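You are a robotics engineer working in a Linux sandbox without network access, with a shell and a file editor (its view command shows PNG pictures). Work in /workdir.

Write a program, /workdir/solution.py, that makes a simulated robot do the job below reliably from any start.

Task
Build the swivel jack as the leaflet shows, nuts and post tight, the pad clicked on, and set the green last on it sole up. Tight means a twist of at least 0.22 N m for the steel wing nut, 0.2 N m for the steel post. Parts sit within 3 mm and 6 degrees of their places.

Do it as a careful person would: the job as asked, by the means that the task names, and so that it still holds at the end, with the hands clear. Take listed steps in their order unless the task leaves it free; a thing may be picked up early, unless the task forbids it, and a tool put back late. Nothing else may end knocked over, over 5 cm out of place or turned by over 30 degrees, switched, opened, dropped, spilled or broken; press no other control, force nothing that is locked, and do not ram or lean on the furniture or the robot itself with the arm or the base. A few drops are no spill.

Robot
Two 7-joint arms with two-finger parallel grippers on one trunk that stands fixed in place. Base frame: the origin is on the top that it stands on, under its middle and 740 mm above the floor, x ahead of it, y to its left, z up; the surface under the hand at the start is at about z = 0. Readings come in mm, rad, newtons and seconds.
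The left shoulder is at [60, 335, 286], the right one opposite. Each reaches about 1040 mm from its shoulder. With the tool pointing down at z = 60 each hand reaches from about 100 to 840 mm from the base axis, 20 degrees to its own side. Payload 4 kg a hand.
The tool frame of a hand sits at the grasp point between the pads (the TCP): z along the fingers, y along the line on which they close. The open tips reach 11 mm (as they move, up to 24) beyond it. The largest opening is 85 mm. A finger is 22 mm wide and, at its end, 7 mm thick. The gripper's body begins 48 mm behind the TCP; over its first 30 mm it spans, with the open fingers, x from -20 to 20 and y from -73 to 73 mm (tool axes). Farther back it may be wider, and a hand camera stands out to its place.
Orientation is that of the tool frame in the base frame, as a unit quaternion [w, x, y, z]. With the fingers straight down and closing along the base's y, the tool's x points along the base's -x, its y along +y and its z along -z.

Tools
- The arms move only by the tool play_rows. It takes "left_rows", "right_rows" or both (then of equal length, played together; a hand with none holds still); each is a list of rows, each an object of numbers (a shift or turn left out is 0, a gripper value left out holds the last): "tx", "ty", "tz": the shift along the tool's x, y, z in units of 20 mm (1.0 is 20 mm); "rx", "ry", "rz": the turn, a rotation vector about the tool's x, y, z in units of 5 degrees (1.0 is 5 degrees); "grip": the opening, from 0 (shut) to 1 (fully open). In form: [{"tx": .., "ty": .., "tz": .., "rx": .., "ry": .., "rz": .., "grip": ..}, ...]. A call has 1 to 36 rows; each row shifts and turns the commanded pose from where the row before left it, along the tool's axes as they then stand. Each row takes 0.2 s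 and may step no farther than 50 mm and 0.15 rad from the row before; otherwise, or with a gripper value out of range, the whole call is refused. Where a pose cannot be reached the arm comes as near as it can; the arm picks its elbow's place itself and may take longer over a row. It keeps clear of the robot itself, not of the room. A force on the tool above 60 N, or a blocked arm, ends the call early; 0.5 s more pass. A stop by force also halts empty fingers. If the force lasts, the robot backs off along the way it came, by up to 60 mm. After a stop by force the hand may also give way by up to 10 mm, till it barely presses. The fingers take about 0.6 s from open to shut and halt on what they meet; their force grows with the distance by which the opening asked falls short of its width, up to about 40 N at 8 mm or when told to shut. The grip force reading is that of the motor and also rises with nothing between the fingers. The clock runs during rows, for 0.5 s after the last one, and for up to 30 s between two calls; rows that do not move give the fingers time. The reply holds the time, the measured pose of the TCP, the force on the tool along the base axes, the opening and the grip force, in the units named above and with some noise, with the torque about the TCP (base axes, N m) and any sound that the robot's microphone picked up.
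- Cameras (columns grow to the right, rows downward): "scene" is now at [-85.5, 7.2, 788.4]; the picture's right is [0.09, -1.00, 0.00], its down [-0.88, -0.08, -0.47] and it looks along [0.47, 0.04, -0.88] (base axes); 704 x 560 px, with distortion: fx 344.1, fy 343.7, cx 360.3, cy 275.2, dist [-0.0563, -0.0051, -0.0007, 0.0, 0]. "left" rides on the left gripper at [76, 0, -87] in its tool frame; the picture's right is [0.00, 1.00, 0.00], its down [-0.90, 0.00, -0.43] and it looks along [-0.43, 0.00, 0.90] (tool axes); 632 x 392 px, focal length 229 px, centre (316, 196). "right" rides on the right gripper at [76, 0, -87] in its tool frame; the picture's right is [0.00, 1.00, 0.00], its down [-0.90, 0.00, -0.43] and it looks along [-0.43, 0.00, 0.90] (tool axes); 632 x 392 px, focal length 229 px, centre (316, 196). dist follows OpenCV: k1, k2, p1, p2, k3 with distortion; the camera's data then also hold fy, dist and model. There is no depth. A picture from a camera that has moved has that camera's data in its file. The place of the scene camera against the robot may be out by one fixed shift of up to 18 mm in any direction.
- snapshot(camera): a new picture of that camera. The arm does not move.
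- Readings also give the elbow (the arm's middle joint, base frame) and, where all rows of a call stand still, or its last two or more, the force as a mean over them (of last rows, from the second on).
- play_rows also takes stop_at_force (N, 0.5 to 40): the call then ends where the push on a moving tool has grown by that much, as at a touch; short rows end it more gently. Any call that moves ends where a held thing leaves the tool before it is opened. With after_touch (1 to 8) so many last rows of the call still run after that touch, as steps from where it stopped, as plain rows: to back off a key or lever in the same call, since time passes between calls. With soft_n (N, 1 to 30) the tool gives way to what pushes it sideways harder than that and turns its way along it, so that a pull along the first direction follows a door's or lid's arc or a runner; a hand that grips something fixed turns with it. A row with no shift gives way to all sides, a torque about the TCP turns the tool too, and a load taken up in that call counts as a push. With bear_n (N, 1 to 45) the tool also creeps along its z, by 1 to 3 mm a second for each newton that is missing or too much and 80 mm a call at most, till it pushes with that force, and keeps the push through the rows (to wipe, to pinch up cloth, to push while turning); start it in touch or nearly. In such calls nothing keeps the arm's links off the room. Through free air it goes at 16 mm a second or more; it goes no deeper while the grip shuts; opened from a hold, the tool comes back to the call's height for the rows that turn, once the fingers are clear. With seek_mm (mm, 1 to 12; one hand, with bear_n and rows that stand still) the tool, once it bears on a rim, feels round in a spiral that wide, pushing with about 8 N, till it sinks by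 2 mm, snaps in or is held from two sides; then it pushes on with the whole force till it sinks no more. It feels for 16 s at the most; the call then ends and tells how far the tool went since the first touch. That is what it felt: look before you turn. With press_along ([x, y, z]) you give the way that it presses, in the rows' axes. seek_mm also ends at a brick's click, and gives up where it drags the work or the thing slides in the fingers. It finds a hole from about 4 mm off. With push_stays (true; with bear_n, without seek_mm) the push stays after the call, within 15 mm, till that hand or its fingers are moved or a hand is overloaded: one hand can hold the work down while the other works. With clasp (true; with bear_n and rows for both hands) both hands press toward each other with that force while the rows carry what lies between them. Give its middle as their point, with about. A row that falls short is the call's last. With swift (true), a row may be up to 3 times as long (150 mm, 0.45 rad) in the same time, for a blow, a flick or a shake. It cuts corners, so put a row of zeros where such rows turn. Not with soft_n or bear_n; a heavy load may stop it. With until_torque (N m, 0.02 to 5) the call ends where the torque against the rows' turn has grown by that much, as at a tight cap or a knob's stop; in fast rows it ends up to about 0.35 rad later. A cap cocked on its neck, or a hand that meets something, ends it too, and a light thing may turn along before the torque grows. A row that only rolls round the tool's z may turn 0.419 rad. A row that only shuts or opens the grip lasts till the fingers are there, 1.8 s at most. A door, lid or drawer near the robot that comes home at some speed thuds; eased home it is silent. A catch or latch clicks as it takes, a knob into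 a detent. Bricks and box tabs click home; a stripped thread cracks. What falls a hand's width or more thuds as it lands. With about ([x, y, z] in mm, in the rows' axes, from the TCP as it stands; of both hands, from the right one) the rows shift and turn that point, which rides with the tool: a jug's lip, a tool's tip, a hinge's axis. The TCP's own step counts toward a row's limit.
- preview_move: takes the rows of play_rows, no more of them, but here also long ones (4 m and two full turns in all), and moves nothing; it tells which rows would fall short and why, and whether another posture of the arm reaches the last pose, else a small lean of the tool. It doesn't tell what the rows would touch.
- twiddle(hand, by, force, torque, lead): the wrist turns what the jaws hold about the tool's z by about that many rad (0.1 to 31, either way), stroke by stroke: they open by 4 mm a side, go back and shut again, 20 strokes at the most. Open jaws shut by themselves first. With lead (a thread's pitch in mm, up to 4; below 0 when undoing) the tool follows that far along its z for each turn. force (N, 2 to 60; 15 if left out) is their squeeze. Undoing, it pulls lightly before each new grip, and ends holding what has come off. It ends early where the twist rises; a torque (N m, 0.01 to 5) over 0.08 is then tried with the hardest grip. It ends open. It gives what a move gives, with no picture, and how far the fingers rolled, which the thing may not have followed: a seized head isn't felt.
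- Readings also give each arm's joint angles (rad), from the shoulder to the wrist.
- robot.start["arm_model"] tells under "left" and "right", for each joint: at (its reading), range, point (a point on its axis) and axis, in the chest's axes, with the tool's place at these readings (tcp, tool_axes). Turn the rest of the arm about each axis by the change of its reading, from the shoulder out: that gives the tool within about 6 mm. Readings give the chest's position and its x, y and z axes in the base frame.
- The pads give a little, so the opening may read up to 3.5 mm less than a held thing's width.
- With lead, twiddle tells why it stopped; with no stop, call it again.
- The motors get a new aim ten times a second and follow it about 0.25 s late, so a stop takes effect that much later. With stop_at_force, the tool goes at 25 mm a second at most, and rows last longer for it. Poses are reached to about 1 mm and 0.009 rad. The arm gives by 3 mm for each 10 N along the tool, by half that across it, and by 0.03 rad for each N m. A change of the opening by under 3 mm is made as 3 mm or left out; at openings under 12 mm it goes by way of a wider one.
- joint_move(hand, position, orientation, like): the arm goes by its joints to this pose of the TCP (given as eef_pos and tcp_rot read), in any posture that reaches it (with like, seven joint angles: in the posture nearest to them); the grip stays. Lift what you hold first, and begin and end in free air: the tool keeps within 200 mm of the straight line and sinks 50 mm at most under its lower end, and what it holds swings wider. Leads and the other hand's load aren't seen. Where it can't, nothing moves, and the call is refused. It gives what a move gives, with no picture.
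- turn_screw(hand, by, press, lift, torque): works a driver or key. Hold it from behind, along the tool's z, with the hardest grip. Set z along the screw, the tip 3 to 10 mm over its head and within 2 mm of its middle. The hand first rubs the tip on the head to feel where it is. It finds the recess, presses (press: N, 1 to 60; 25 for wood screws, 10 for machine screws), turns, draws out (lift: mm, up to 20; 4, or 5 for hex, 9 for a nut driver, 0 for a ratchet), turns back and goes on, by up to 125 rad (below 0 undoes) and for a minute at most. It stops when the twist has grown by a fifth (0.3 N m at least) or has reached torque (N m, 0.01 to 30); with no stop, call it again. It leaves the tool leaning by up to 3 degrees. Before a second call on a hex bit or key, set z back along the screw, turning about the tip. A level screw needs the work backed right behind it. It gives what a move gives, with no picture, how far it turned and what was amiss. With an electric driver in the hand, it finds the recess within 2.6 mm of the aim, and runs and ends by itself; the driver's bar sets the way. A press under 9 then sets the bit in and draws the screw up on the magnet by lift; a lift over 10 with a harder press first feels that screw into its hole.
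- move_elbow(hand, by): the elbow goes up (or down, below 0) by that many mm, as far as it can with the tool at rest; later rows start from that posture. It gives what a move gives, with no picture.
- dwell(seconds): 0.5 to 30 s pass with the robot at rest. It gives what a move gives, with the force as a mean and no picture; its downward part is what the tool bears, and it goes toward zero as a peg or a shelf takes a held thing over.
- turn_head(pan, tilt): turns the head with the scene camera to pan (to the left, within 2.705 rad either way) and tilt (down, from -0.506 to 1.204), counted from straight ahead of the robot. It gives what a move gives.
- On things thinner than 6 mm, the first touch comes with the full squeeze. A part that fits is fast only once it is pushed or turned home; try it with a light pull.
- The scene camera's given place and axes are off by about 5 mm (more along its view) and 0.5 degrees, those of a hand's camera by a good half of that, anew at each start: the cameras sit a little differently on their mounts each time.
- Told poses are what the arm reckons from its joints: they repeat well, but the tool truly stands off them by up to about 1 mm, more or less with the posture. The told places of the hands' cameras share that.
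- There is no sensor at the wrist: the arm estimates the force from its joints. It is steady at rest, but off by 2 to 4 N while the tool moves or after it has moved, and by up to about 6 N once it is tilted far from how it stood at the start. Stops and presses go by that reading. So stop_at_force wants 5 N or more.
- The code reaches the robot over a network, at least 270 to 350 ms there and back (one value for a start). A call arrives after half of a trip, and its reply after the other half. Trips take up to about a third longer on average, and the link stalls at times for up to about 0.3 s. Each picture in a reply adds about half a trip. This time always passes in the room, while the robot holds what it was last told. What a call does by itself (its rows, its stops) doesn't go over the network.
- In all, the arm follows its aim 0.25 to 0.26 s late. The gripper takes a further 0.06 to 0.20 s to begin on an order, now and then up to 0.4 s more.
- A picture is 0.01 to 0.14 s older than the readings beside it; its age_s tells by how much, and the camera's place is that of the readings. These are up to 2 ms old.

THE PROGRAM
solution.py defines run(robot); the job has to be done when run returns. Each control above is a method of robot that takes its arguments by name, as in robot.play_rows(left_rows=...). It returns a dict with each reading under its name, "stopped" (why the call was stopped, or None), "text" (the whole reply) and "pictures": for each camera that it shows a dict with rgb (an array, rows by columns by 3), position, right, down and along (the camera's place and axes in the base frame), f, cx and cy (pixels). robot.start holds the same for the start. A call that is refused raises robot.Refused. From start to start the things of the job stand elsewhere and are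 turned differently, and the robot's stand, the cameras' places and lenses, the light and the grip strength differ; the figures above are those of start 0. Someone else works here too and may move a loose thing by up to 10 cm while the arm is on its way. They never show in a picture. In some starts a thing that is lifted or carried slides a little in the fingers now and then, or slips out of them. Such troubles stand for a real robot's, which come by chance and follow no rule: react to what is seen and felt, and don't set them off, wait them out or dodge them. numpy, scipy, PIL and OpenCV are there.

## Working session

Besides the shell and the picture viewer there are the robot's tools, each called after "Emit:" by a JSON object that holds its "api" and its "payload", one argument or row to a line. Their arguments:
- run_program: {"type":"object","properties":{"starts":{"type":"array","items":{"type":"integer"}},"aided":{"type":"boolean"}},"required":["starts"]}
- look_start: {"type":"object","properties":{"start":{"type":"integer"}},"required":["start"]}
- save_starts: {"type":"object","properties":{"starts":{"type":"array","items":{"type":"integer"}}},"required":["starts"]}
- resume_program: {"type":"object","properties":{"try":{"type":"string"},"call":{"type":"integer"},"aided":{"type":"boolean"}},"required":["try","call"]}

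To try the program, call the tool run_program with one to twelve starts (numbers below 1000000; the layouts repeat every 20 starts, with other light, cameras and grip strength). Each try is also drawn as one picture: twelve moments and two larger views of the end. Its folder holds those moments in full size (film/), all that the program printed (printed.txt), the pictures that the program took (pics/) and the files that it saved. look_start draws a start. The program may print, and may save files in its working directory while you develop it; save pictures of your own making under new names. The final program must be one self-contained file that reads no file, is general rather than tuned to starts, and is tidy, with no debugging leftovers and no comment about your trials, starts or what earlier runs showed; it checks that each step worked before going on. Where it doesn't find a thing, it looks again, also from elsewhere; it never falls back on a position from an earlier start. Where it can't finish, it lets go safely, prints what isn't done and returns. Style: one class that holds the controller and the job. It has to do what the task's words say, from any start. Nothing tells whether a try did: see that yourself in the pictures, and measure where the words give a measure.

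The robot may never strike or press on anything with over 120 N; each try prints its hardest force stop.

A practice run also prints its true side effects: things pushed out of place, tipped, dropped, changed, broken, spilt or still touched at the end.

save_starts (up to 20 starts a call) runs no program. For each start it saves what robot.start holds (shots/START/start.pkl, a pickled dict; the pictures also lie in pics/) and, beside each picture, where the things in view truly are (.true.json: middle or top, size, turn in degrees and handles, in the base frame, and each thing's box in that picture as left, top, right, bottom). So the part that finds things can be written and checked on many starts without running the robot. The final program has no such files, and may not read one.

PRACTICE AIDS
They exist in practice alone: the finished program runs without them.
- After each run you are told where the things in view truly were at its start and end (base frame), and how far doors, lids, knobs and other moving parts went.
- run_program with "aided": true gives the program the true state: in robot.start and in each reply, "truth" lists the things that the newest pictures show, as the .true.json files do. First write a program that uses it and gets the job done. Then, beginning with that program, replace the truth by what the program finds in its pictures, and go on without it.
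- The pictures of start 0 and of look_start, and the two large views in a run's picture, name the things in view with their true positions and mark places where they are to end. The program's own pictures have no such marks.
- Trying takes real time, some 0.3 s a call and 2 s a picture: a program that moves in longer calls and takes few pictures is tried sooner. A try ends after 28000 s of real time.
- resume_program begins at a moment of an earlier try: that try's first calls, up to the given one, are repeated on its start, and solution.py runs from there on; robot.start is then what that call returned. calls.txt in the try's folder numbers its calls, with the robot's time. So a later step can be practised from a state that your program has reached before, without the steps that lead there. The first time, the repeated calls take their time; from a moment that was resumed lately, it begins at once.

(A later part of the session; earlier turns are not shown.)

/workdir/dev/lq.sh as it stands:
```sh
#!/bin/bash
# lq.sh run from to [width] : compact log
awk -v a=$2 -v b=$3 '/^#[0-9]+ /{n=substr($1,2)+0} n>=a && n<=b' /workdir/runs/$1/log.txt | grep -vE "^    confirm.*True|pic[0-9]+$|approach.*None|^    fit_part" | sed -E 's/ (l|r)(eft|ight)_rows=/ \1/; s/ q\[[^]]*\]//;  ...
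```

Emit:
{"api": "run_program", "payload": {
  "starts": [20,21,22,23,24,25,26,27,28,29],
  "aided": true
}}

```text
start 20: the program ran to its end; ended at 1329 s after 680 calls; force stops 0; side effects: none; picture: runs/017_start20/film.png
truly, at the start (base frame, mm): spindle foot middle [253.0, 258.0, 40.0], turned -90.0 degrees; steel washer middle [223.0, 435.0, 22.0], turned -90.0 degrees; steel washer middle [273.0, 435.0, 22.0], turned -90.0 degrees; index block middle [284.0, 389.0, 25.0], turned 85.0 degrees; brass bearing ring middle [174.0, -301.0, 16.0], turned -48.0 degrees; swivel arm middle [398.0, 169.0, 63.0], turned 105.0 degrees; black collar middle [276.0, -253.0, 16.0], turned 170.0 degrees; brass last pin middle [438.0, -127.0, 33.0], turned -90.0 degrees; red index pin middle [484.0, -180.0, 26.0], turned 165.0 degrees; long toe sleeve middle [491.0, -234.0, 29.0], turned 31.0 degrees; yellow spacer middle [233.0, -118.0, 17.0], turned -162.0 degrees; yellow spacer middle [334.0, -100.0, 17.0], turned -7.0 degrees; toe saddle middle [447.0, -74.0, 23.0], turned -14.0 degrees; green last middle [441.0, 410.0, 66.0], turned 121.0 degrees; steel wing nut middle [184.0, -101.0, 21.0], turned 176.0 degrees; steel wing nut middle [342.0, -334.0, 21.0], turned -126.0 degrees
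truly, at the end (base frame, mm): spindle foot middle [251.0, 133.0, 52.0], turned -90.0 degrees; steel washer middle [304.0, 133.0, 36.0], turned -90.0 degrees; steel washer middle [198.0, 133.0, 36.0], turned -91.0 degrees; index block middle [251.0, 45.0, 37.0], turned 90.0 degrees; brass bearing ring middle [251.0, 133.0, 46.0], turned -47.0 degrees; swivel arm middle [252.0, 66.0, 101.0], turned -90.0 degrees; black collar middle [251.0, 133.0, 68.0], turned 168.0 degrees; brass last pin middle [251.0, 133.0, 107.0], turned -89.0 degrees; red index pin middle [251.0, 45.0, 60.0], turned 167.0 degrees; long toe sleeve middle [252.0, -7.0, 93.0], turned 37.0 degrees; green last middle [251.0, 68.0, 154.0], turned -89.0 degrees; steel wing nut middle [304.0, 133.0, 48.0], turned 117.0 degrees; steel wing nut middle [198.0, 133.0, 48.0], turned -122.0 degrees; steel post middle [251.0, 133.0, 86.0], turned -20.0 degrees; far heel margin middle [342.0, -823.0, 186.0], turned to 74.5 degrees (shut 0.0, open 80.0); near heel margin middle [283.0, -823.0, 186.0], turned to 77.1 degrees (shut 0.0, open 80.0)
truly, parts that move: far heel margin turns from 0 (shut) to 80 (open) degrees: 74.5 at the start, 74.5 to 74.5 on the way, 74.5 at the end; near heel margin turns from 0 (shut) to 80 (open) degrees: 77.1 at the start, 77.1 to 77.1 on the way, 77.1 at the end
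The jack is built and the last sits on it.

start 21: the program ran to its end; ended at 1337 s after 684 calls; force stops 0; side effects: none; picture: runs/017_start21/film.png
truly, at the start (base frame, mm): spindle foot middle [253.0, 408.0, 40.0], turned -90.0 degrees; steel washer middle [223.0, 585.0, 22.0], turned -90.0 degrees; steel washer middle [273.0, 585.0, 22.0], turned -90.0 degrees; index block middle [191.0, 535.0, 25.0], turned 109.0 degrees; brass bearing ring middle [189.0, -191.0, 16.0], turned 155.0 degrees; swivel arm middle [415.0, 213.0, 63.0], turned 93.0 degrees; black collar middle [171.0, -39.0, 16.0], turned -178.0 degrees; brass last pin middle [438.0, 23.0, 33.0], turned -90.0 degrees; red index pin middle [384.0, -153.0, 21.0], turned 61.0 degrees; long toe sleeve middle [404.0, -23.0, 41.0], turned 28.0 degrees; yellow spacer middle [253.0, -52.0, 17.0], turned -32.0 degrees; yellow spacer middle [20.0, 110.0, 5.0], turned -37.0 degrees; toe saddle middle [416.0, -83.0, 23.0], turned 39.0 degrees; green last middle [469.0, 516.0, 66.0], turned -14.0 degrees; steel wing nut middle [288.0, -167.0, 21.0], turned 27.0 degrees; steel wing nut middle [309.0, -3.0, 21.0], turned -1.0 degrees
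truly, at the end (base frame, mm): spindle foot middle [250.0, 283.0, 52.0], turned -90.0 degrees; steel washer middle [303.0, 283.0, 36.0], turned -91.0 degrees; steel washer middle [198.0, 282.0, 36.0], turned -113.0 degrees; index block middle [251.0, 195.0, 37.0], turned 90.0 degrees; brass bearing ring middle [251.0, 283.0, 46.0], turned 110.0 degrees; swivel arm middle [251.0, 216.0, 101.0], turned -90.0 degrees; black collar middle [250.0, 283.0, 68.0], turned -178.0 degrees; brass last pin middle [250.0, 283.0, 107.0], turned -135.0 degrees; red index pin middle [251.0, 195.0, 60.0], turned 77.0 degrees; long toe sleeve middle [251.0, 143.0, 93.0], turned 41.0 degrees; yellow spacer middle [252.0, 143.0, 127.0], turned -32.0 degrees; yellow spacer middle [251.0, 144.0, 137.0], turned -37.0 degrees; toe saddle middle [251.0, 143.0, 153.0], turned 39.0 degrees; green last middle [251.0, 217.0, 154.0], turned -89.0 degrees; steel wing nut middle [304.0, 283.0, 48.0], turned 152.0 degrees; steel wing nut middle [198.0, 283.0, 48.0], turned -34.0 degrees
The jack is built and the last sits on it.

start 22: the program ran to its end; ended at 1260 s after 635 calls; force stops 0; side effects: none; picture: runs/017_start22/film.png
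truly, at the start (base frame, mm): spindle foot middle [303.0, 308.0, 40.0], turned -90.0 degrees; steel washer middle [273.0, 485.0, 22.0], turned -90.0 degrees; steel washer middle [323.0, 485.0, 22.0], turned -90.0 degrees; index block middle [353.0, 411.0, 25.0], turned 78.0 degrees; brass bearing ring middle [140.0, -190.0, 4.0], turned 14.0 degrees; swivel arm middle [414.0, 97.0, 63.0], turned -88.0 degrees; black collar middle [366.0, -189.0, 16.0], turned 121.0 degrees; brass last pin middle [488.0, -77.0, 33.0], turned -90.0 degrees; red index pin middle [492.0, -191.0, 21.0], turned -62.0 degrees; long toe sleeve middle [481.0, -36.0, 41.0], turned 68.0 degrees; yellow spacer middle [167.0, 37.0, 5.0], turned -38.0 degrees; yellow spacer middle [211.0, -114.0, 12.0], turned -67.0 degrees; toe saddle middle [432.0, -296.0, 23.0], turned -80.0 degrees; green last middle [459.0, 377.0, 66.0], turned -90.0 degrees; steel wing nut middle [326.0, -71.0, 20.0], turned 73.0 degrees; steel wing nut middle [283.0, -163.0, 20.0], turned 56.0 degrees
truly, at the end (base frame, mm): spindle foot middle [301.0, 183.0, 52.0], turned -90.0 degrees; steel washer middle [354.0, 183.0, 36.0], turned -91.0 degrees; steel washer middle [248.0, 182.0, 36.0], turned -90.0 degrees; index block middle [301.0, 95.0, 37.0], turned -90.0 degrees; brass bearing ring middle [301.0, 183.0, 46.0], turned 14.0 degrees; swivel arm middle [301.0, 115.0, 101.0], turned -90.0 degrees; black collar middle [301.0, 183.0, 68.0], turned 121.0 degrees; brass last pin middle [301.0, 183.0, 107.0], turned -90.0 degrees; red index pin middle [301.0, 95.0, 60.0], turned -52.0 degrees; long toe sleeve middle [302.0, 42.0, 93.0], turned 69.0 degrees; yellow spacer middle [302.0, 43.0, 127.0], turned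 -39.0 degrees; yellow spacer middle [302.0, 43.0, 137.0], turned -59.0 degrees; toe saddle middle [302.0, 43.0, 153.0], turned -80.0 degrees; green last middle [299.0, 118.0, 154.0], turned -90.0 degrees; steel wing nut middle [354.0, 183.0, 48.0], turned 138.0 degrees; steel wing nut middle [248.0, 183.0, 48.0], turned 114.0 degrees
The jack is built and the last sits on it.

start 23: the program ran to its end; ended at 934 s after 490 calls; force stops 0; side effects: none; picture: runs/017_start23/film.png
truly, at the start (base frame, mm): spindle foot middle [303.0, 308.0, 40.0], turned -90.0 degrees; steel washer middle [273.0, 485.0, 22.0], turned -90.0 degrees; steel washer middle [323.0, 485.0, 22.0], turned -90.0 degrees; index block middle [203.0, 499.0, 22.0], turned -42.0 degrees; brass bearing ring middle [125.0, -200.0, 4.0], turned -74.0 degrees; swivel arm middle [433.0, 155.0, 63.0], turned 77.0 degrees; black collar middle [384.0, -256.0, 16.0], turned 90.0 degrees; brass last pin middle [488.0, -77.0, 33.0], turned -90.0 degrees; red index pin middle [519.0, -160.0, 21.0], turned 169.0 degrees; long toe sleeve middle [472.0, -351.0, 10.0], turned 176.0 degrees; yellow spacer middle [387.0, -183.0, 17.0], turned 138.0 degrees; yellow spacer middle [112.0, 39.0, 5.0], turned -146.0 degrees; toe saddle middle [502.0, -245.0, 23.0], turned -29.0 degrees; green last middle [502.0, 475.0, 66.0], turned -54.0 degrees; steel wing nut middle [230.0, -98.0, 21.0], turned 16.0 degrees; steel wing nut middle [238.0, -157.0, 21.0], turned 98.0 degrees
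truly, at the end (base frame, mm): spindle foot middle [301.0, 183.0, 52.0], turned -90.0 degrees; steel washer middle [248.0, 183.0, 36.0], turned -90.0 degrees; steel washer middle [353.0, 183.0, 36.0], turned -103.0 degrees; index block middle [301.0, 95.0, 37.0], turned -90.0 degrees; brass bearing ring middle [125.0, -200.0, 4.0], turned -74.0 degrees; swivel arm middle [432.0, 155.0, 63.0], turned 77.0 degrees; black collar middle [384.0, -256.0, 16.0], turned 90.0 degrees; brass last pin middle [488.0, -77.0, 33.0], turned -90.0 degrees; red index pin middle [517.0, -160.0, 21.0], turned 169.0 degrees; long toe sleeve middle [472.0, -351.0, 10.0], turned 176.0 degrees; yellow spacer middle [387.0, -183.0, 17.0], turned 138.0 degrees; yellow spacer middle [112.0, 39.0, 5.0], turned -146.0 degrees; toe saddle middle [502.0, -245.0, 23.0], turned -29.0 degrees; green last middle [502.0, 475.0, 66.0], turned -54.0 degrees; steel wing nut middle [354.0, 183.0, 52.0], turned -119.0 degrees; steel wing nut middle [248.0, 183.0, 48.0], turned 120.0 degrees
Stopped because the wing nut was not found. Not fitted: last, swivel arm, saddle, pad, index pin, bearing ring, spacer, brass pin, collar, sleeve, post, wing nut.

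start 24: the program ran to its end; ended at 1728 s after 807 calls; force stops 0; side effects: none; picture: runs/017_start24/film.png
truly, at the start (base frame, mm): spindle foot middle [253.0, 358.0, 40.0], turned -90.0 degrees; steel washer middle [223.0, 535.0, 22.0], turned -90.0 degrees; steel washer middle [273.0, 535.0, 22.0], turned -90.0 degrees; index block middle [185.0, 457.0, 25.0], turned 72.0 degrees; brass bearing ring middle [73.0, -210.0, 4.0], turned -42.0 degrees; swivel arm middle [416.0, 91.0, 63.0], turned 121.0 degrees; black collar middle [273.0, -222.0, 16.0], turned -90.0 degrees; brass last pin middle [438.0, -27.0, 33.0], turned -90.0 degrees; red index pin middle [483.0, -160.0, 15.0], turned 86.0 degrees; long toe sleeve middle [530.0, -80.0, 10.0], turned -91.0 degrees; yellow spacer middle [130.0, -112.0, 5.0], turned 125.0 degrees; yellow spacer middle [157.0, -28.0, 11.0], turned -140.0 degrees; toe saddle middle [348.0, -81.0, 23.0], turned -138.0 degrees; green last middle [409.0, 427.0, 66.0], turned -90.0 degrees; steel wing nut middle [228.0, -29.0, 20.0], turned -39.0 degrees; steel wing nut middle [274.0, -86.0, 20.0], turned 166.0 degrees
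truly, at the end (base frame, mm): spindle foot middle [250.0, 234.0, 52.0], turned -90.0 degrees; index block middle [250.0, 145.0, 37.0], turned -90.0 degrees; swivel arm middle [251.0, 166.0, 101.0], turned -90.0 degrees; black collar middle [250.0, 233.0, 68.0], turned -90.0 degrees; brass last pin middle [250.0, 233.0, 107.0], turned -59.0 degrees; red index pin middle [251.0, 145.0, 60.0], turned 19.0 degrees; long toe sleeve middle [251.0, 93.0, 93.0], turned -73.0 degrees; green last middle [431.0, 184.0, 45.0], turned -76.0 degrees; steel wing nut middle [198.0, 233.0, 48.0], turned 165.0 degrees; steel wing nut middle [304.0, 233.0, 48.0], turned 60.0 degrees; steel post middle [250.0, 234.0, 86.0], turned 136.0 degrees; rubber toe pad middle [251.0, 94.0, 164.0], turned 115.0 degrees; far heel margin middle [342.0, -723.0, 186.0], turned to 74.5 degrees (shut 0.0, open 80.0); near heel margin middle [283.0, -723.0, 186.0], turned to 77.1 degrees (shut 0.0, open 80.0); orange flannel middle [254.0, -391.0, 19.0], its own corners [[168.0, -395.0, 1.0], [262.0, -459.0, 2.0], [357.0, -392.0, 2.0], [191.0, -303.0, 5.0]], 30% lying open
truly, parts that move: far heel margin turns from 0 (shut) to 80 (open) degrees: 74.5 at the start, 74.5 to 74.5 on the way, 74.5 at the end; near heel margin turns from 0 (shut) to 80 (open) degrees: 77.1 at the start, 77.1 to 77.1 on the way, 77.1 at the end
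Stopped because the last was not found. Not fitted: last.

start 25: the program ran to its end; ended at 1340 s after 685 calls; force stops 0; side effects: none; picture: runs/017_start25/film.png
truly, at the start (base frame, mm): spindle foot middle [253.0, 358.0, 40.0], turned -90.0 degrees; steel washer middle [273.0, 535.0, 22.0], turned -90.0 degrees; index block middle [202.0, 483.0, 25.0], turned -77.0 degrees; brass bearing ring middle [223.0, -224.0, 16.0], turned -76.0 degrees; swivel arm middle [412.0, 219.0, 63.0], turned -71.0 degrees; black collar middle [128.0, -82.0, 4.0], turned -153.0 degrees; brass last pin middle [438.0, -27.0, 33.0], turned -90.0 degrees; red index pin middle [395.0, 27.0, 21.0], turned 122.0 degrees; long toe sleeve middle [407.0, 80.0, 41.0], turned -92.0 degrees; yellow spacer middle [292.0, -224.0, 17.0], turned -34.0 degrees; yellow spacer middle [251.0, -4.0, 17.0], turned 40.0 degrees; toe saddle middle [441.0, -272.0, 16.0], turned -171.0 degrees; green last middle [406.0, 499.0, 66.0], turned 100.0 degrees; steel wing nut middle [132.0, 22.0, 9.0], turned 178.0 degrees; steel wing nut middle [206.0, -60.0, 21.0], turned 149.0 degrees; steel post middle [117.0, 73.0, 14.0], turned 159.0 degrees
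truly, at the end (base frame, mm): spindle foot middle [251.0, 233.0, 52.0], turned -90.0 degrees; steel washer middle [198.0, 233.0, 36.0], turned -90.0 degrees; steel washer middle [304.0, 233.0, 36.0], turned -90.0 degrees; index block middle [251.0, 145.0, 37.0], turned -90.0 degrees; brass bearing ring middle [251.0, 233.0, 46.0], turned -136.0 degrees; swivel arm middle [251.0, 166.0, 101.0], turned -90.0 degrees; black collar middle [251.0, 233.0, 68.0], turned 162.0 degrees; brass last pin middle [251.0, 233.0, 107.0], turned -89.0 degrees; red index pin middle [251.0, 145.0, 60.0], turned -101.0 degrees; long toe sleeve middle [252.0, 94.0, 93.0], turned -98.0 degrees; green last middle [252.0, 167.0, 154.0], turned -89.0 degrees; steel wing nut middle [304.0, 233.0, 48.0], turned -140.0 degrees; steel wing nut middle [198.0, 233.0, 48.0], turned 158.0 degrees; steel post middle [251.0, 233.0, 86.0], turned -134.0 degrees; far heel margin middle [342.0, -723.0, 186.0], turned to 74.5 degrees (shut 0.0, open 80.0); near heel margin middle [283.0, -723.0, 186.0], turned to 77.1 degrees (shut 0.0, open 80.0)
truly, parts that move: far heel margin turns from 0 (shut) to 80 (open) degrees: 74.5 at the start, 74.5 to 74.5 on the way, 74.5 at the end; near heel margin turns from 0 (shut) to 80 (open) degrees: 77.1 at the start, 77.1 to 77.1 on the way, 77.1 at the end
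The jack is built and the last sits on it.

start 26: the program ran to its end; ended at 1405 s after 725 calls; force stops 0; side effects: none; picture: runs/017_start26/film.png
truly, at the start (base frame, mm): spindle foot middle [303.0, 308.0, 40.0], turned -90.0 degrees; steel washer middle [273.0, 485.0, 22.0], turned -90.0 degrees; steel washer middle [323.0, 485.0, 22.0], turned -90.0 degrees; index block middle [452.0, 281.0, 25.0], turned -102.0 degrees; brass bearing ring middle [119.0, -194.0, 4.0], turned 24.0 degrees; swivel arm middle [428.0, 133.0, 63.0], turned -99.0 degrees; black collar middle [334.0, -95.0, 16.0], turned 118.0 degrees; brass last pin middle [488.0, -77.0, 33.0], turned -90.0 degrees; red index pin middle [461.0, -268.0, 21.0], turned 82.0 degrees; long toe sleeve middle [419.0, -166.0, 41.0], turned -69.0 degrees; yellow spacer middle [273.0, -94.0, 17.0], turned 101.0 degrees; yellow spacer middle [107.0, 37.0, 5.0], turned 67.0 degrees; toe saddle middle [436.0, -87.0, 23.0], turned -27.0 degrees; green last middle [518.0, 468.0, 66.0], turned 81.0 degrees; steel wing nut middle [200.0, 21.0, 9.0], turned -45.0 degrees; steel wing nut middle [339.0, -274.0, 21.0], turned -58.0 degrees
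truly, at the end (base frame, mm): spindle foot middle [302.0, 184.0, 52.0], turned -90.0 degrees; steel washer middle [354.0, 183.0, 36.0], turned -68.0 degrees; steel washer middle [249.0, 183.0, 36.0], turned -90.0 degrees; index block middle [301.0, 95.0, 37.0], turned -90.0 degrees; brass bearing ring middle [302.0, 183.0, 46.0], turned 25.0 degrees; swivel arm middle [302.0, 116.0, 101.0], turned -90.0 degrees; black collar middle [301.0, 183.0, 68.0], turned 118.0 degrees; brass last pin middle [302.0, 184.0, 107.0], turned -90.0 degrees; red index pin middle [301.0, 95.0, 60.0], turned 57.0 degrees; long toe sleeve middle [301.0, 44.0, 93.0], turned -67.0 degrees; yellow spacer middle [301.0, 43.0, 137.0], turned 101.0 degrees; yellow spacer middle [301.0, 44.0, 127.0], turned 74.0 degrees; toe saddle middle [302.0, 44.0, 153.0], turned -27.0 degrees; green last middle [302.0, 119.0, 154.0], turned -89.0 degrees; steel wing nut middle [354.0, 183.0, 48.0], turned -48.0 degrees; steel wing nut middle [248.0, 183.0, 48.0], turned 50.0 degrees
The jack is built and the last sits on it.

start 27: the program ran to its end; ended at 801 s after 440 calls; force stops 0; side effects: none; picture: runs/017_start27/film.png
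truly, at the start (base frame, mm): spindle foot middle [303.0, 308.0, 40.0], turned -90.0 degrees; steel washer middle [273.0, 485.0, 22.0], turned -90.0 degrees; steel washer middle [323.0, 485.0, 22.0], turned -90.0 degrees; index block middle [294.0, 551.0, 20.0], turned -111.0 degrees; brass bearing ring middle [219.0, -253.0, 16.0], turned -170.0 degrees; swivel arm middle [472.0, 150.0, 63.0], turned -97.0 degrees; black collar middle [339.0, -246.0, 16.0], turned 148.0 degrees; brass last pin middle [488.0, -77.0, 33.0], turned -90.0 degrees; red index pin middle [415.0, 4.0, 21.0], turned 166.0 degrees; long toe sleeve middle [430.0, -115.0, 41.0], turned -136.0 degrees; yellow spacer middle [344.0, -39.0, 17.0], turned -4.0 degrees; yellow spacer middle [204.0, -63.0, 5.0], turned -145.0 degrees; toe saddle middle [486.0, -265.0, 23.0], turned -35.0 degrees; green last middle [424.0, 480.0, 66.0], turned 93.0 degrees; steel wing nut middle [156.0, -126.0, 8.0], turned -112.0 degrees; steel wing nut middle [265.0, -58.0, 20.0], turned 36.0 degrees
truly, at the end (base frame, mm): spindle foot middle [302.0, 183.0, 52.0], turned -90.0 degrees; steel washer middle [248.0, 183.0, 36.0], turned -91.0 degrees; steel washer middle [354.0, 182.0, 36.0], turned -98.0 degrees; index block middle [301.0, 95.0, 37.0], turned -90.0 degrees; brass bearing ring middle [219.0, -253.0, 16.0], turned -170.0 degrees; swivel arm middle [472.0, 150.0, 63.0], turned -97.0 degrees; black collar middle [339.0, -246.0, 16.0], turned 148.0 degrees; brass last pin middle [488.0, -77.0, 33.0], turned -90.0 degrees; red index pin middle [415.0, 4.0, 21.0], turned 166.0 degrees; long toe sleeve middle [430.0, -115.0, 41.0], turned -136.0 degrees; yellow spacer middle [344.0, -39.0, 17.0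], turned -4.0 degrees; yellow spacer middle [204.0, -63.0, 5.0], turned -145.0 degrees; toe saddle middle [486.0, -265.0, 23.0], turned -35.0 degrees; green last middle [424.0, 480.0, 66.0], turned 93.0 degrees; steel wing nut middle [316.0, -127.0, 23.0], turned 135.0 degrees; steel wing nut middle [248.0, 183.0, 51.0], turned -158.0 degrees
Stopped because the wing nut could not be put in its place. Not fitted: last, swivel arm, saddle, pad, index pin, bearing ring, spacer, brass pin, collar, sleeve, post, wing nut.

start 28: the program ran to its end; ended at 887 s after 385 calls; force stops 0; side effects: none; picture: runs/017_start28/film.png
truly, at the start (base frame, mm): spindle foot middle [253.0, 308.0, 40.0], turned -90.0 degrees; steel washer middle [273.0, 485.0, 22.0], turned -90.0 degrees; index block middle [176.0, 440.0, 25.0], turned 102.0 degrees; brass bearing ring middle [15.0, -203.0, 4.0], turned 137.0 degrees; swivel arm middle [420.0, 179.0, 63.0], turned 116.0 degrees; black collar middle [158.0, -75.0, 11.0], turned -78.0 degrees; brass last pin middle [438.0, -77.0, 33.0], turned -90.0 degrees; red index pin middle [371.0, 24.0, 21.0], turned -78.0 degrees; long toe sleeve middle [420.0, -290.0, 41.0], turned -41.0 degrees; yellow spacer middle [254.0, -301.0, 17.0], turned -91.0 degrees; yellow spacer middle [294.0, -176.0, 17.0], turned 151.0 degrees; toe saddle middle [473.0, -221.0, 23.0], turned 16.0 degrees; green last middle [453.0, 507.0, 66.0], turned 62.0 degrees; steel wing nut middle [123.0, -11.0, 9.0], turned 61.0 degrees; steel wing nut middle [185.0, -150.0, 21.0], turned -175.0 degrees; steel post middle [304.0, -57.0, 26.0], turned 77.0 degrees
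truly, at the end (base frame, mm): spindle foot middle [248.0, 182.0, 52.0], turned -89.0 degrees; steel washer middle [301.0, 183.0, 36.0], turned -91.0 degrees; index block middle [249.0, 94.0, 37.0], turned 91.0 degrees; brass bearing ring middle [15.0, -203.0, 4.0], turned 137.0 degrees; swivel arm middle [420.0, 179.0, 63.0], turned 116.0 degrees; black collar middle [157.0, -75.0, 11.0], turned -78.0 degrees; brass last pin middle [438.0, -77.0, 33.0], turned -90.0 degrees; red index pin middle [371.0, 26.0, 21.0], turned -78.0 degrees; long toe sleeve middle [420.0, -290.0, 41.0], turned -41.0 degrees; yellow spacer middle [254.0, -301.0, 17.0], turned -91.0 degrees; yellow spacer middle [294.0, -176.0, 17.0], turned 151.0 degrees; toe saddle middle [473.0, -221.0, 23.0], turned 16.0 degrees; green last middle [452.0, 507.0, 66.0], turned 62.0 degrees; steel wing nut middle [113.0, -81.0, 8.0], turned 65.0 degrees; steel wing nut middle [195.0, 181.0, 48.0], turned -126.0 degrees; steel post middle [304.0, -57.0, 26.0], turned 77.0 degrees
Stopped because the wing nut could not be picked up. Not fitted: last, swivel arm, saddle, pad, index pin, bearing ring, spacer, brass pin, collar, sleeve, post, wing nut.

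start 29: the program ran to its end; ended at 60 s after 138 calls; force stops 0; side effects: none; picture: runs/017_start29/film.png
truly, at the start (base frame, mm): spindle foot middle [253.0, 258.0, 40.0], turned -90.0 degrees; steel washer middle [223.0, 435.0, 22.0], turned -90.0 degrees; steel washer middle [273.0, 435.0, 22.0], turned -90.0 degrees; index block middle [246.0, 476.0, 25.0], turned 83.0 degrees; brass bearing ring middle [177.0, -299.0, 16.0], turned -169.0 degrees; swivel arm middle [405.0, 150.0, 63.0], turned -98.0 degrees; black collar middle [98.0, -205.0, 4.0], turned -60.0 degrees; brass last pin middle [438.0, -127.0, 33.0], turned -90.0 degrees; red index pin middle [465.0, -225.0, 21.0], turned 45.0 degrees; long toe sleeve middle [440.0, -82.0, 41.0], turned 67.0 degrees; yellow spacer middle [178.0, -113.0, 17.0], turned -95.0 degrees; yellow spacer middle [161.0, -211.0, 13.0], turned 103.0 degrees; toe saddle middle [444.0, -312.0, 23.0], turned -56.0 degrees; green last middle [456.0, 440.0, 66.0], turned 134.0 degrees; steel wing nut middle [313.0, -310.0, 21.0], turned -155.0 degrees; steel wing nut middle [279.0, -247.0, 21.0], turned -169.0 degrees
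truly, at the end (base frame, mm): spindle foot middle [253.0, 258.0, 40.0], turned -90.0 degrees; steel washer middle [223.0, 435.0, 22.0], turned -90.0 degrees; steel washer middle [273.0, 435.0, 22.0], turned -90.0 degrees; index block middle [246.0, 476.0, 25.0], turned 83.0 degrees; brass bearing ring middle [177.0, -299.0, 16.0], turned -169.0 degrees; swivel arm middle [405.0, 150.0, 63.0], turned -98.0 degrees; black collar middle [98.0, -205.0, 4.0], turned -60.0 degrees; brass last pin middle [438.0, -127.0, 33.0], turned -90.0 degrees; red index pin middle [465.0, -225.0, 21.0], turned 45.0 degrees; long toe sleeve middle [440.0, -82.0, 41.0], turned 67.0 degrees; yellow spacer middle [178.0, -113.0, 17.0], turned -95.0 degrees; yellow spacer middle [161.0, -211.0, 13.0], turned 103.0 degrees; toe saddle middle [444.0, -312.0, 23.0], turned -56.0 degrees; green last middle [456.0, 440.0, 66.0], turned 134.0 degrees; steel wing nut middle [313.0, -310.0, 21.0], turned -155.0 degrees; steel wing nut middle [279.0, -247.0, 21.0], turned -169.0 degrees
    return _nx.concatenate(arrs, 0, dtype=dtype, casting=casting)
           ~~~~~~~~~~~~~~~^^^^^^^^^^^^^^^^^^^^^^^^^^^^^^^^^^^^^^^
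ValueError: need at least one array to concatenate
```

View /workdir/runs/017_start20/film.png

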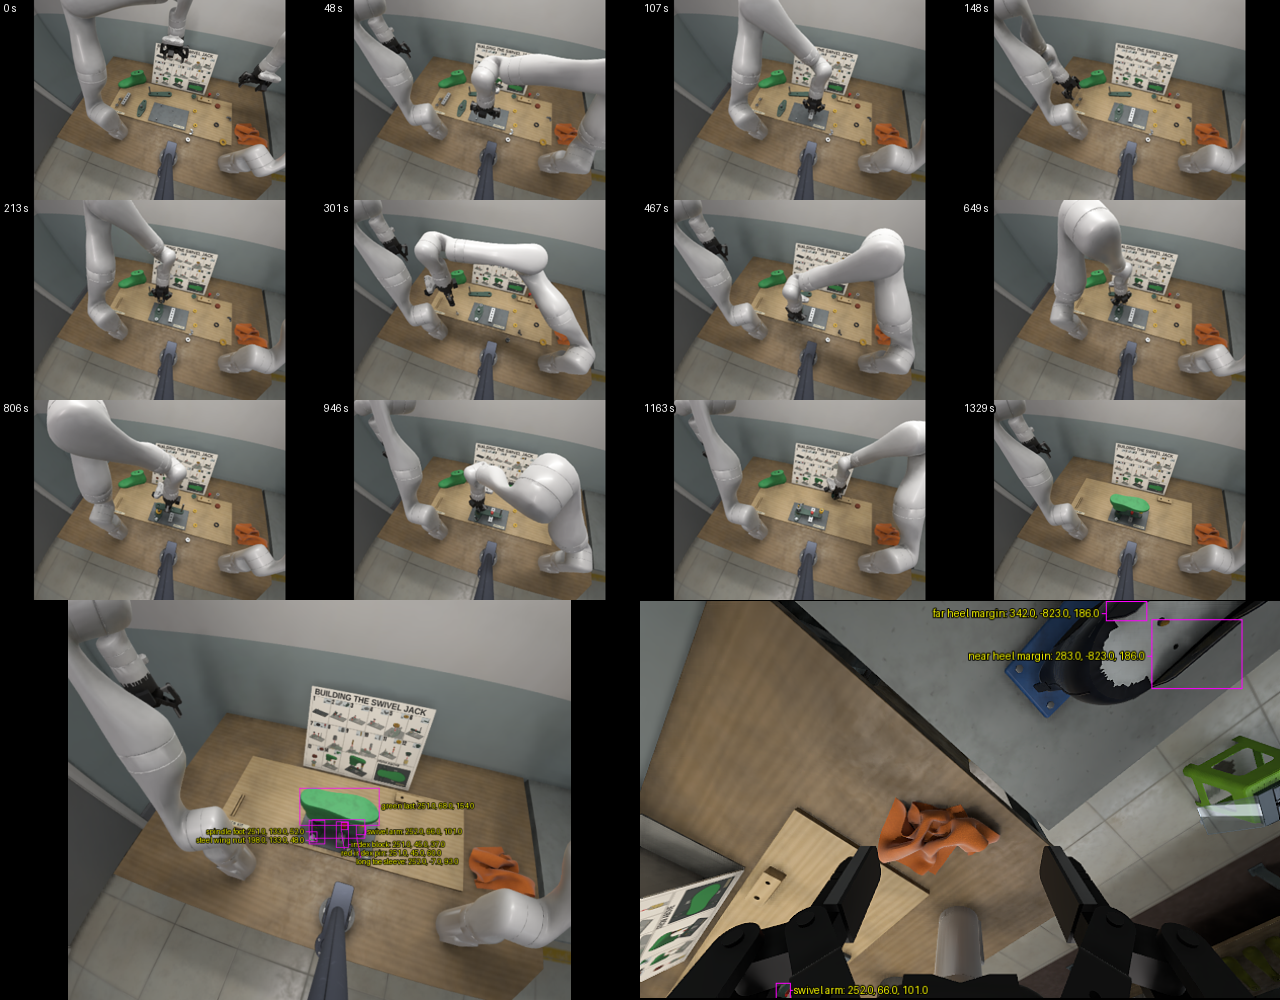

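```bash
cd /workdir; for n in 20 21 22 23 24 25 26 27 28; do echo "== $n: $(grep -E 'SLID|take .*False|put_down|nudge|perch|rescue|seated.*False|screw_on.*False|start_in.*False|slide_in.*False|lock_arm.*False|find_bed_again|left the tool|twist ' runs/017_start$n/log.txt | sed -E 's/^#([0-9]+).*left the tool.*/LEFT#\1/; s/^ *//; s/regard (.*) SLID.*/slid:\1/; s/take <([a-z ]*) \[.*/takeF:\1/; s/(seated|rescue|perch).*<([a-z ]*) \[.*-> (.....).*/\1:\2:\3/; s/twist [a-z]* -> /tw/; s/(screw_on|start_in|slide_in|nudge|put_down|lock_arm|find_bed_again).*/\1/' | tr '\n' '|')"; done; tail -25 runs/017_start29/log.txt | cut -c1-200
```

```text
== 20: untwist right 1.40 -> True |takeF:wing nut|untwist right 2.30 -> True |tw0.42 |tw0.50 |slid:swivel arm|tw0.39 |
== 21: untwist left 1.80 -> True |tw0.42 |takeF:wing nut|takeF:wing nut|nudge|untwist right 2.30 -> True |tw0.32 |tw0.48 |slid:spacer|
== 22: tw0.22 |tw0.58 |tw0.34 |tw0.41 |slid:brass pin|slid:spacer|untwist right 1.80 -> True |
== 23: tw0.31 |takeF:wing nut|takeF:wing nut|nudge|screw_on|perch:wing nut:[352.|perch:wing nut:[352.|perch:wing nut:[352.|LEFT#341|screw_on|rescue:wing nut:False|untwist left 2.30 -> True |
== 24: untwist left 2.30 -> True |slid:washer|tw0.42 |tw0.01 |tw0.45 |slid:swivel arm|tw0.46 |slid:sleeve|untwist right 1.40 -> True |slid:last|slide_in|slide_in|slide_in|put_down|
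== 25: untwist right 1.80 -> True |untwist left 2.30 -> True |tw0.00 |tw0.61 |nudge|slid:wing nut|tw0.28 |tw0.61 |slid:bearing ring|slid:swivel arm|slid:post|tw0.47 |untwist left 2.30 -> True |
== 26: untwist right 1.80 -> True |takeF:wing nut|nudge|tw0.11 |tw0.62 |nudge|nudge|untwist right 2.30 -> True |tw0.46 |tw0.52 |slid:brass pin|LEFT#679|put_down|
== 27: untwist left 2.30 -> True |takeF:wing nut|takeF:wing nut|nudge|nudge|LEFT#281|screw_on|perch:wing nut:[248.|perch:wing nut:[248.|perch:wing nut:[248.|LEFT#309|rescue:wing nut:False|screw_on|rescue:wing nut:False|put_down|screw_on|rescue:wing nut:False|put_down|screw_on|rescue:wing nut:False|put_down|screw_on|rescue:wing nut:False|put_down|
== 28: takeF:wing nut|nudge|nudge|untwist right 1.80 -> True |nudge|untwist left 1.80 -> True |tw0.36 |nudge|untwist right 2.30 -> True |nudge|nudge|nudge|nudge|nudge|
    def script(J,P): P.log("layout",layout(P)); J.work()
                                                ~~~~~~^^
  File "solution.py", line 1934, in work
    self.build()
    ~~~~~~~~~~^^
  File "solution.py", line 1909, in build
    self.survey()
    ~~~~~~~~~~~^^
  File "solution.py", line 1995, in f
    r=g(*a,**k); extra=''
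  File "solution.py", line 1069, in survey
    T = max((calibrate(BED, start, seen) for start in starts), key=lambda fitted: fitted.support).T
        ~~~^^^^^^^^^^^^^^^^^^^^^^^^^^^^^^^^^^^^^^^^^^^^^^^^^^^^^^^^^^^^^^^^^^^^^^^^^^^^^^^^^^^^^^
  File "solution.py", line 1069, in <genexpr>
    T = max((calibrate(BED, start, seen) for start in starts), key=lambda fitted: fitted.support).T
             ~~~~~~~~~^^^^^^^^^^^^^^^^^^
  File "solution.py", line 443, in calibrate
    step = robust_step(np.vstack(blocks), matches, reach, prior, moved)
                       ~~~~~~~~~^^^^^^^^
    return _nx.concatenate(arrs, 0, dtype=dtype, casting=casting)
           ~~~~~~~~~~~~~~~^^^^^^^^^^^^^^^^^^^^^^^^^^^^^^^^^^^^^^^
ValueError: need at least one array to concatenate

end 138 cpu 3.229007305
```

```bash
cd /workdir && grep -vE "preview_move" runs/017_start29/log.txt | head -24 | cut -c1-210; grep -c preview_move runs/017_start29/log.txt; grep preview_move runs/017_start29/log.txt | sed -n '1p;5p;30p;60p' | cut -c1-330; grep "=====" runs/017_start23/log.txt; dev/lq.sh 017_start23 262 400 160
```

```text
layout 9
#2 t8 c0  left_rows=29 p[334.7, 639.5, 290.1] F[-0.3, -0.3, 0.6] M[-0.07, -0.22, 0.16] w85.2 g0.0 q[-0.5, 0.3, 0.4, 1.6, -0.1, 1.3, 0.1] 
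#3 t10 c0 move_elbow hand=right by=94.01894733402742 p[390.8, -377.1, 322.9] F[0.4, 0.5, 0.1] M[0.04, 0.09, -0.1] w85.2 g0.0 q[1.7, -0.2, 1.7, 1.8, 0.2, 1.4, 3.0] 
Traceback (most recent call last):
  File "solution.py", line 2025, in run
    script(J,P)
    ~~~~~~^^^^^
  File "solution.py", line 2030, in script
    def script(J,P): P.log("layout",layout(P)); J.work()
                                                ~~~~~~^^
  File "solution.py", line 1934, in work
    self.build()
    ~~~~~~~~~~^^
  File "solution.py", line 1909, in build
    self.survey()
    ~~~~~~~~~~~^^
  File "solution.py", line 1995, in f
    r=g(*a,**k); extra=''
  File "solution.py", line 1069, in survey
    T = max((calibrate(BED, start, seen) for start in starts), key=lambda fitted: fitted.support).T
        ~~~^^^^^^^^^^^^^^^^^^^^^^^^^^^^^^^^^^^^^^^^^^^^^^^^^^^^^^^^^^^^^^^^^^^^^^^^^^^^^^^^^^^^^^
  File "solution.py", line 1069, in <genexpr>
    T = max((calibrate(BED, start, seen) for start in starts), key=lambda fitted: fitted.support).T
             ~~~~~~~~~^^^^^^^^^^^^^^^^^^
135
#4 c0.0 preview_move {'right_rows': 27} right hand would fall short: row 14, 15, 16, 17, 18, 19, 20, 21, 22, 23, 24, 25, 26 (row 14: joint 6, 7 at its end (1 is at the shoulder); short by 6.0 mm and 0.087 rad; another posture of the arm rea
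#8 c0.0 preview_move {'right_rows': 25} right hand would fall short: row 5, 6, 7, 8, 9, 10, 11, 12, 13, 14, 15, 16, 17, 18, 19, 20, 21, 22, 23, 24 (row 5: joint 6, 7 at its end (1 is at the shoulder); short by 22.0 mm and 0.087 rad; another
#33 c0.0 preview_move {'right_rows': 27} right hand would fall short: row 17, 18, 19, 20, 21, 22, 23, 24, 25, 26 (row 17: the arm would meet the robot's body; short by 15.0 mm and 0.14 rad; another posture of the arm reaches the last pose)
#63 c0.0 preview_move {'right_rows': 25} right hand would fall short: row 6, 7, 8, 9, 10, 11, 12, 13, 14, 15, 16, 17, 18, 19, 20, 21, 22, 23, 24 (row 6: joint 6, 7 at its end (1 is at the shoulder); short by 3.0 mm and 0.017 rad; another pos
===== survey  done at call 34 t 57.9
===== fit_part index block done at call 53 t 99.6
===== fit_part spindle foot done at call 69 t 123.4
===== fit_part washer done at call 95 t 164.9
===== fit_part washer done at call 122 t 207.1
===== fit_part wing nut done at call 219 t 422.4
#262 t518 r12 p[201.9,-76.1,99.2] F[-0.5,-0.6,-0.6] Mz0.01 w85.1 
#265 t522 r12 p[201.7,-76.9,100.3] F[0.6,-0.9,-3.1] Mz-0.06 w85.1 
 pinpoint moved [-0.1 ] share(tool) [-0. -0.4 0. ] sup0.50
 approach <wing nut [201.9 -76.5 0. 111.3] s0.46> . -> <plan right c2.2 at[202.1 -76.9 34.9] lean0 slant0 open56> 
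#266 t526 r14 sf=9 p[201.8,-77.3,34.3] F[1.6,-0.2,-2.1] Mz0.07 w56.3 
#267 t528 r1 p[202.1,-77.1,34.7] F[1.9,0.0,-1.7] Mz0.05 w38.1 
 held wing nut w38.1 in_hand [0.4 -0.5 23.9] seems [0.8 -0.1 -1.9] turn -1.4
#269 t530 r3 p[202.1,-76.5,75.4] F[1.0,0.1,-1.9] Mz-0.2 w38.1 
 take -> True 
#271 t535 r18 p[353.4,183.4,116.3] F[0.0,0.0,-1.7] Mz-0.08 w38.1 
 regard wing nut still [-0.8 -0.1 0.1] turn -0.5 sup 0.49
 refit_bed [-0.6 -0.6 0.5] yaw0.10 sup0.57 True
 refit thread [0.1 ] sup0.27
#274 t540 r12 p[354.2,181.9,116.5] F[0.2,-1.2,-0.5] Mz-0.1 w38.1 
#277 t544 r12 p[353.9,183.0,116.6] F[-1.1,-1.5,-1.2] Mz0.0 w38.1 
 pinpoint moved [0.4 ] share(tool) [-0.1 -0.5 -0. ] sup0.30
#278 t545 r3 p[354.0,183.0,84.7] F[1.5,-1.8,0.4] Mz0.07 w38.1 
#279 t548 r7 sf=7 p[353.6,182.7,80.1] F[0.4,-2.1,1.4] Mz0.09 w38.1 r7 FORCE
 lower h=7.6 of 9 off(tool) [-0.2 -0.3]
#280 t553 r18 bear_n=5 p[352.8,183.4,79.1] F[0.7,-3.7,6.6] Mz0.07 w38.1 
#281 t554 r1 p[352.8,183.4,79.1] F[2.4,-1.5,2.2] Mz0.03 w38.1 
#282 t556 r1 p[352.7,183.4,79.1] F[3.4,-0.6,0.9] Mz0.04 w38.1 
#283 t557 r1 p[352.7,183.4,79.1] F[3.9,0.6,-2.4] Mz0.02 w38.1 
#284 t558 r1 p[352.7,183.4,79.1] F[4.5,1.8,-5.7] Mz0.03 w38.1 
#285 t559 r1 p[352.7,183.3,79.1] F[5.0,3.0,-8.8] Mz0.03 w38.1 
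#286 t560 r1 p[352.7,183.3,79.1] F[4.5,1.9,-5.7] Mz0.03 w38.1 
 holds_fast right -> True 
#287 t565 r10 p[352.6,183.4,79.2] F[-1.1,-0.9,-0.2] Mz-0.05 w46.7 
#288 t567 r1 p[352.4,183.5,79.3] F[-1.6,-0.5,-0.2] Mz-0.11 w38.1 
#290 t570 r8 ut=0.7 p[353.9,182.5,78.2] F[2.4,-1.3,0.2] Mz0.04 w38.1 
#291 t574 r10 p[353.3,182.5,79.7] F[-1.1,-1.3,0.0] Mz0.04 w46.7 
#292 t576 r1 p[353.0,183.2,80.1] F[-0.8,-1.3,0.1] Mz-0.02 w38.1 
#294 t580 r8 ut=0.7 p[353.6,183.1,79.1] F[2.2,-1.5,-0.9] Mz-0.02 w38.1 
#295 t584 r10 p[352.8,183.4,80.6] F[0.6,-2.9,-1.3] Mz-0.03 w46.7 
#296 t586 r1 p[352.8,183.4,80.6] F[0.7,-2.9,-1.2] Mz-0.03 w38.1 
#298 t589 r8 ut=0.7 p[353.8,182.6,79.3] F[2.4,-4.0,-0.1] Mz0.05 w38.1 
#299 t593 r10 p[353.1,183.2,80.8] F[-0.8,-2.3,-1.2] Mz-0.11 w46.7 
#300 t595 r1 p[353.2,183.0,80.4] F[-1.0,-1.7,-0.3] Mz-0.07 w38.1 
#302 t598 r8 ut=0.7 p[353.0,183.1,79.3] F[2.5,-2.6,-1.2] Mz0.1 w38.1 
#303 t602 r10 p[352.9,182.8,80.1] F[-1.3,-2.7,0.0] Mz-0.05 w46.4 
#304 t604 r1 p[352.9,183.2,79.9] F[-0.9,-3.3,-0.2] Mz-0.05 w38.1 
#306 t608 r8 ut=0.7 p[353.5,182.8,79.2] F[4.6,-1.1,-1.9] Mz-0.06 w38.1 
#307 t612 r10 p[353.4,183.1,80.5] F[2.2,-0.4,0.0] Mz0.0 w46.4 
#308 t614 r1 p[352.7,182.7,80.9] F[0.0,-1.8,-0.6] Mz0.0 w0.0 
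#310 t616 r1 p[352.9,183.0,79.9] F[0.0,-1.7,-1.7] Mz-0.07 w47.7 
#311 t618 r3 p[353.1,183.5,130.3] F[0.8,-1.2,-1.1] Mz-0.08 w47.7 
 tighten right . 0 -> False 
 screw_on right . [353.6 183. 72.5 -46.8 -173.8 0. ] -> False 
#312 t620 r5 p[352.8,183.4,154.4] F[0.9,-2.1,-2.5] Mz-0.18 w47.7 
#313 t623 move_elbow hand=right by=102.66857155464834 p[352.7,183.8,154.4] F[-0.8,0.2,-0.5] Mz-0.02 w47.7 
#315 t625 r1 p[353.2,182.3,121.8] F[-1.1,-1.4,-1.0] Mz0.15 w56.3 
 refit_bed [-0. 0.3 -0.3] yaw0.01 sup0.57 True
 perch right <wing nut [352.1 182.3 34.2 -120.3] s0.46> . -> [352.7 183.3 41.7 0.4 -0.9 60.2] 
#318 t627 r1 p[353.0,183.3,120.9] F[-1.4,-1.7,-0.9] Mz0.15 w56.3 
#319 t630 r8 sf=9 p[353.2,182.3,79.7] F[1.5,-0.8,-2.5] Mz0.15 w56.3 
#320 t631 r1 p[352.7,182.6,80.0] F[2.0,-0.5,-1.2] Mz0.04 w0.0 
#321 t633 r1 p[352.8,182.7,79.9] F[0.0,-0.2,-1.3] Mz0.02 w56.0 
#322 t634 r3 p[353.1,182.8,131.0] F[-0.2,-1.3,-1.2] Mz-0.12 w56.0 
#324 t636 r1 p[352.4,183.1,121.8] F[-0.1,-1.4,-0.8] Mz0.09 w56.0 
 refit_bed [0.1 -0.1 0. ] yaw0.02 sup0.57 True
 perch right <wing nut [352.7 183.3 41.7 0.4 -0.9 60.2] s0.46> . -> [352.7 183.1 41.7 0.1 -0.7 60.7] 
#327 t638 r1 p[352.5,183.0,120.7] F[0.2,-1.0,-1.7] Mz0.1 w56.0 
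#328 t641 r8 sf=9 p[352.6,182.7,80.2] F[1.0,-0.3,0.5] Mz-0.08 w56.0 
#329 t642 r1 p[352.8,183.0,80.5] F[-0.8,-0.2,1.1] Mz-0.08 w0.0 
#330 t644 r1 p[352.8,183.0,80.2] F[-0.8,-1.8,0.2] Mz-0.05 w56.0 
#331 t646 r3 p[352.3,183.0,130.5] F[-1.1,1.0,-0.3] Mz-0.15 w56.0 
#333 t647 r1 p[352.9,182.9,122.0] F[-1.3,0.5,-0.3] Mz0.0 w56.0 
 refit_bed [-0. 0. -0.] yaw0.00 sup0.58 True
 perch right <wing nut [352.7 183.1 41.7 0.1 -0.7 60.7] s0.46> . -> [352.7 183. 41.9 -0.2 -0.5 60.6] 
#336 t650 r1 p[352.7,182.8,119.5] F[-0.3,-0.2,-0.2] Mz0.02 w56.0 
#337 t652 r8 sf=9 p[353.4,182.8,79.8] F[-0.1,0.1,-2.1] Mz0.19 w56.0 
#338 t654 r1 p[353.7,182.9,80.0] F[0.3,0.1,-1.3] Mz0.15 w37.6 
 held wing nut w37.6 in_hand [0. 0. 24.6] seems [1.7 -0.2 0.2] turn 10.2
#341 t656 r1 p[352.8,183.3,86.0] F[1.1,-1.1,-0.3] Mz0.0 w12.5 r1 the held thing left the tool
#342 t657 r1 p[352.8,183.7,79.7] F[1.3,-0.5,0.5] Mz0.08 w0.0 
 holds_fast right -> False 
#343 t658 r1 p[352.8,183.7,80.2] F[1.3,-0.5,0.5] Mz0.08 w0.0 
 screw_on right . [352.7 183. 72.8 -45.6 -174.1 -0. ] -> False 
#344 t660 r5 p[352.2,182.9,104.0] F[0.9,-1.2,-1.4] Mz-0.15 w0.0 
 rescue right <wing nut [352.8 183.7 45.3 -119.3] s0.46> . -> False 
#346 t667 r25 p[334.8,-639.9,289.8] F[0.6,-0.7,-0.5] Mz-0.06 w0.0 
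#348 t671 l12 p[339.5,194.2,169.9] F[-1.4,-0.9,0.3] Mz-0.09 w85.1 
#351 t676 l13 p[300.3,140.5,155.3] F[-1.0,-1.0,0.0] Mz-0.22 w85.1 
#354 t682 l13 p[306.8,241.9,168.9] F[-0.1,-1.0,0.0] Mz-0.31 w85.1 
#357 t687 l13 p[417.3,189.8,153.8] F[-1.9,-1.6,-0.3] Mz-0.16 w85.1 
#360 t692 l11 p[335.1,640.0,289.2] F[0.5,-1.6,0.1] Mz-0.11 w85.1 
#362 t698 r16 p[269.1,55.6,154.5] F[-1.1,0.8,-1.0] Mz-0.09 w84.8 
#365 t704 r16 p[335.1,-638.5,288.8] F[-1.5,-0.6,-1.7] Mz0.0 w84.8 
#367 t708 l11 p[184.8,232.8,169.4] F[-1.1,-1.0,0.9] Mz-0.2 w85.1 
#370 t714 l11 p[334.3,638.1,289.9] F[0.5,-0.3,0.1] Mz-0.15 w85.1 
#372 t719 r16 p[418.5,55.7,154.0] F[-1.1,-2.3,0.9] Mz0.06 w84.8 
#375 t725 r13 p[148.7,2.9,167.9] F[-0.1,-0.8,-0.2] Mz0.01 w84.8 
#378 t730 r16 p[335.2,-640.3,288.6] F[-1.3,1.5,0.8] Mz0.01 w84.8 
#380 t735 l14 p[267.4,486.6,154.5] F[-0.7,-0.9,-1.0] Mz0.0 w85.1 
#383 t740 l10 p[417.8,399.4,155.4] F[-1.3,-1.7,-1.8] Mz-0.09 w85.1 
#386 t745 l13 p[107.3,485.7,154.8] F[-0.2,0.1,-0.9] Mz-0.2 w85.1 
#389 t751 l14 p[335.0,639.9,290.8] F[0.0,-1.2,0.6] Mz-0.14 w85.1 
#391 t755 r12 p[309.0,-196.3,168.9] F[-0.7,-0.7,-1.1] Mz0.0 w84.8 
#394 t760 r13 p[419.0,-142.8,154.5] F[-1.8,-3.1,-0.3] Mz0.21 w84.8 
#397 t765 r13 p[149.6,-198.5,169.3] F[-0.8,-1.0,-1.6] Mz0.0 w84.8 
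#400 t770 r14 p[334.2,-639.9,289.1] F[-0.4,-1.3,-0.6] Mz0.01 w84.8 
```

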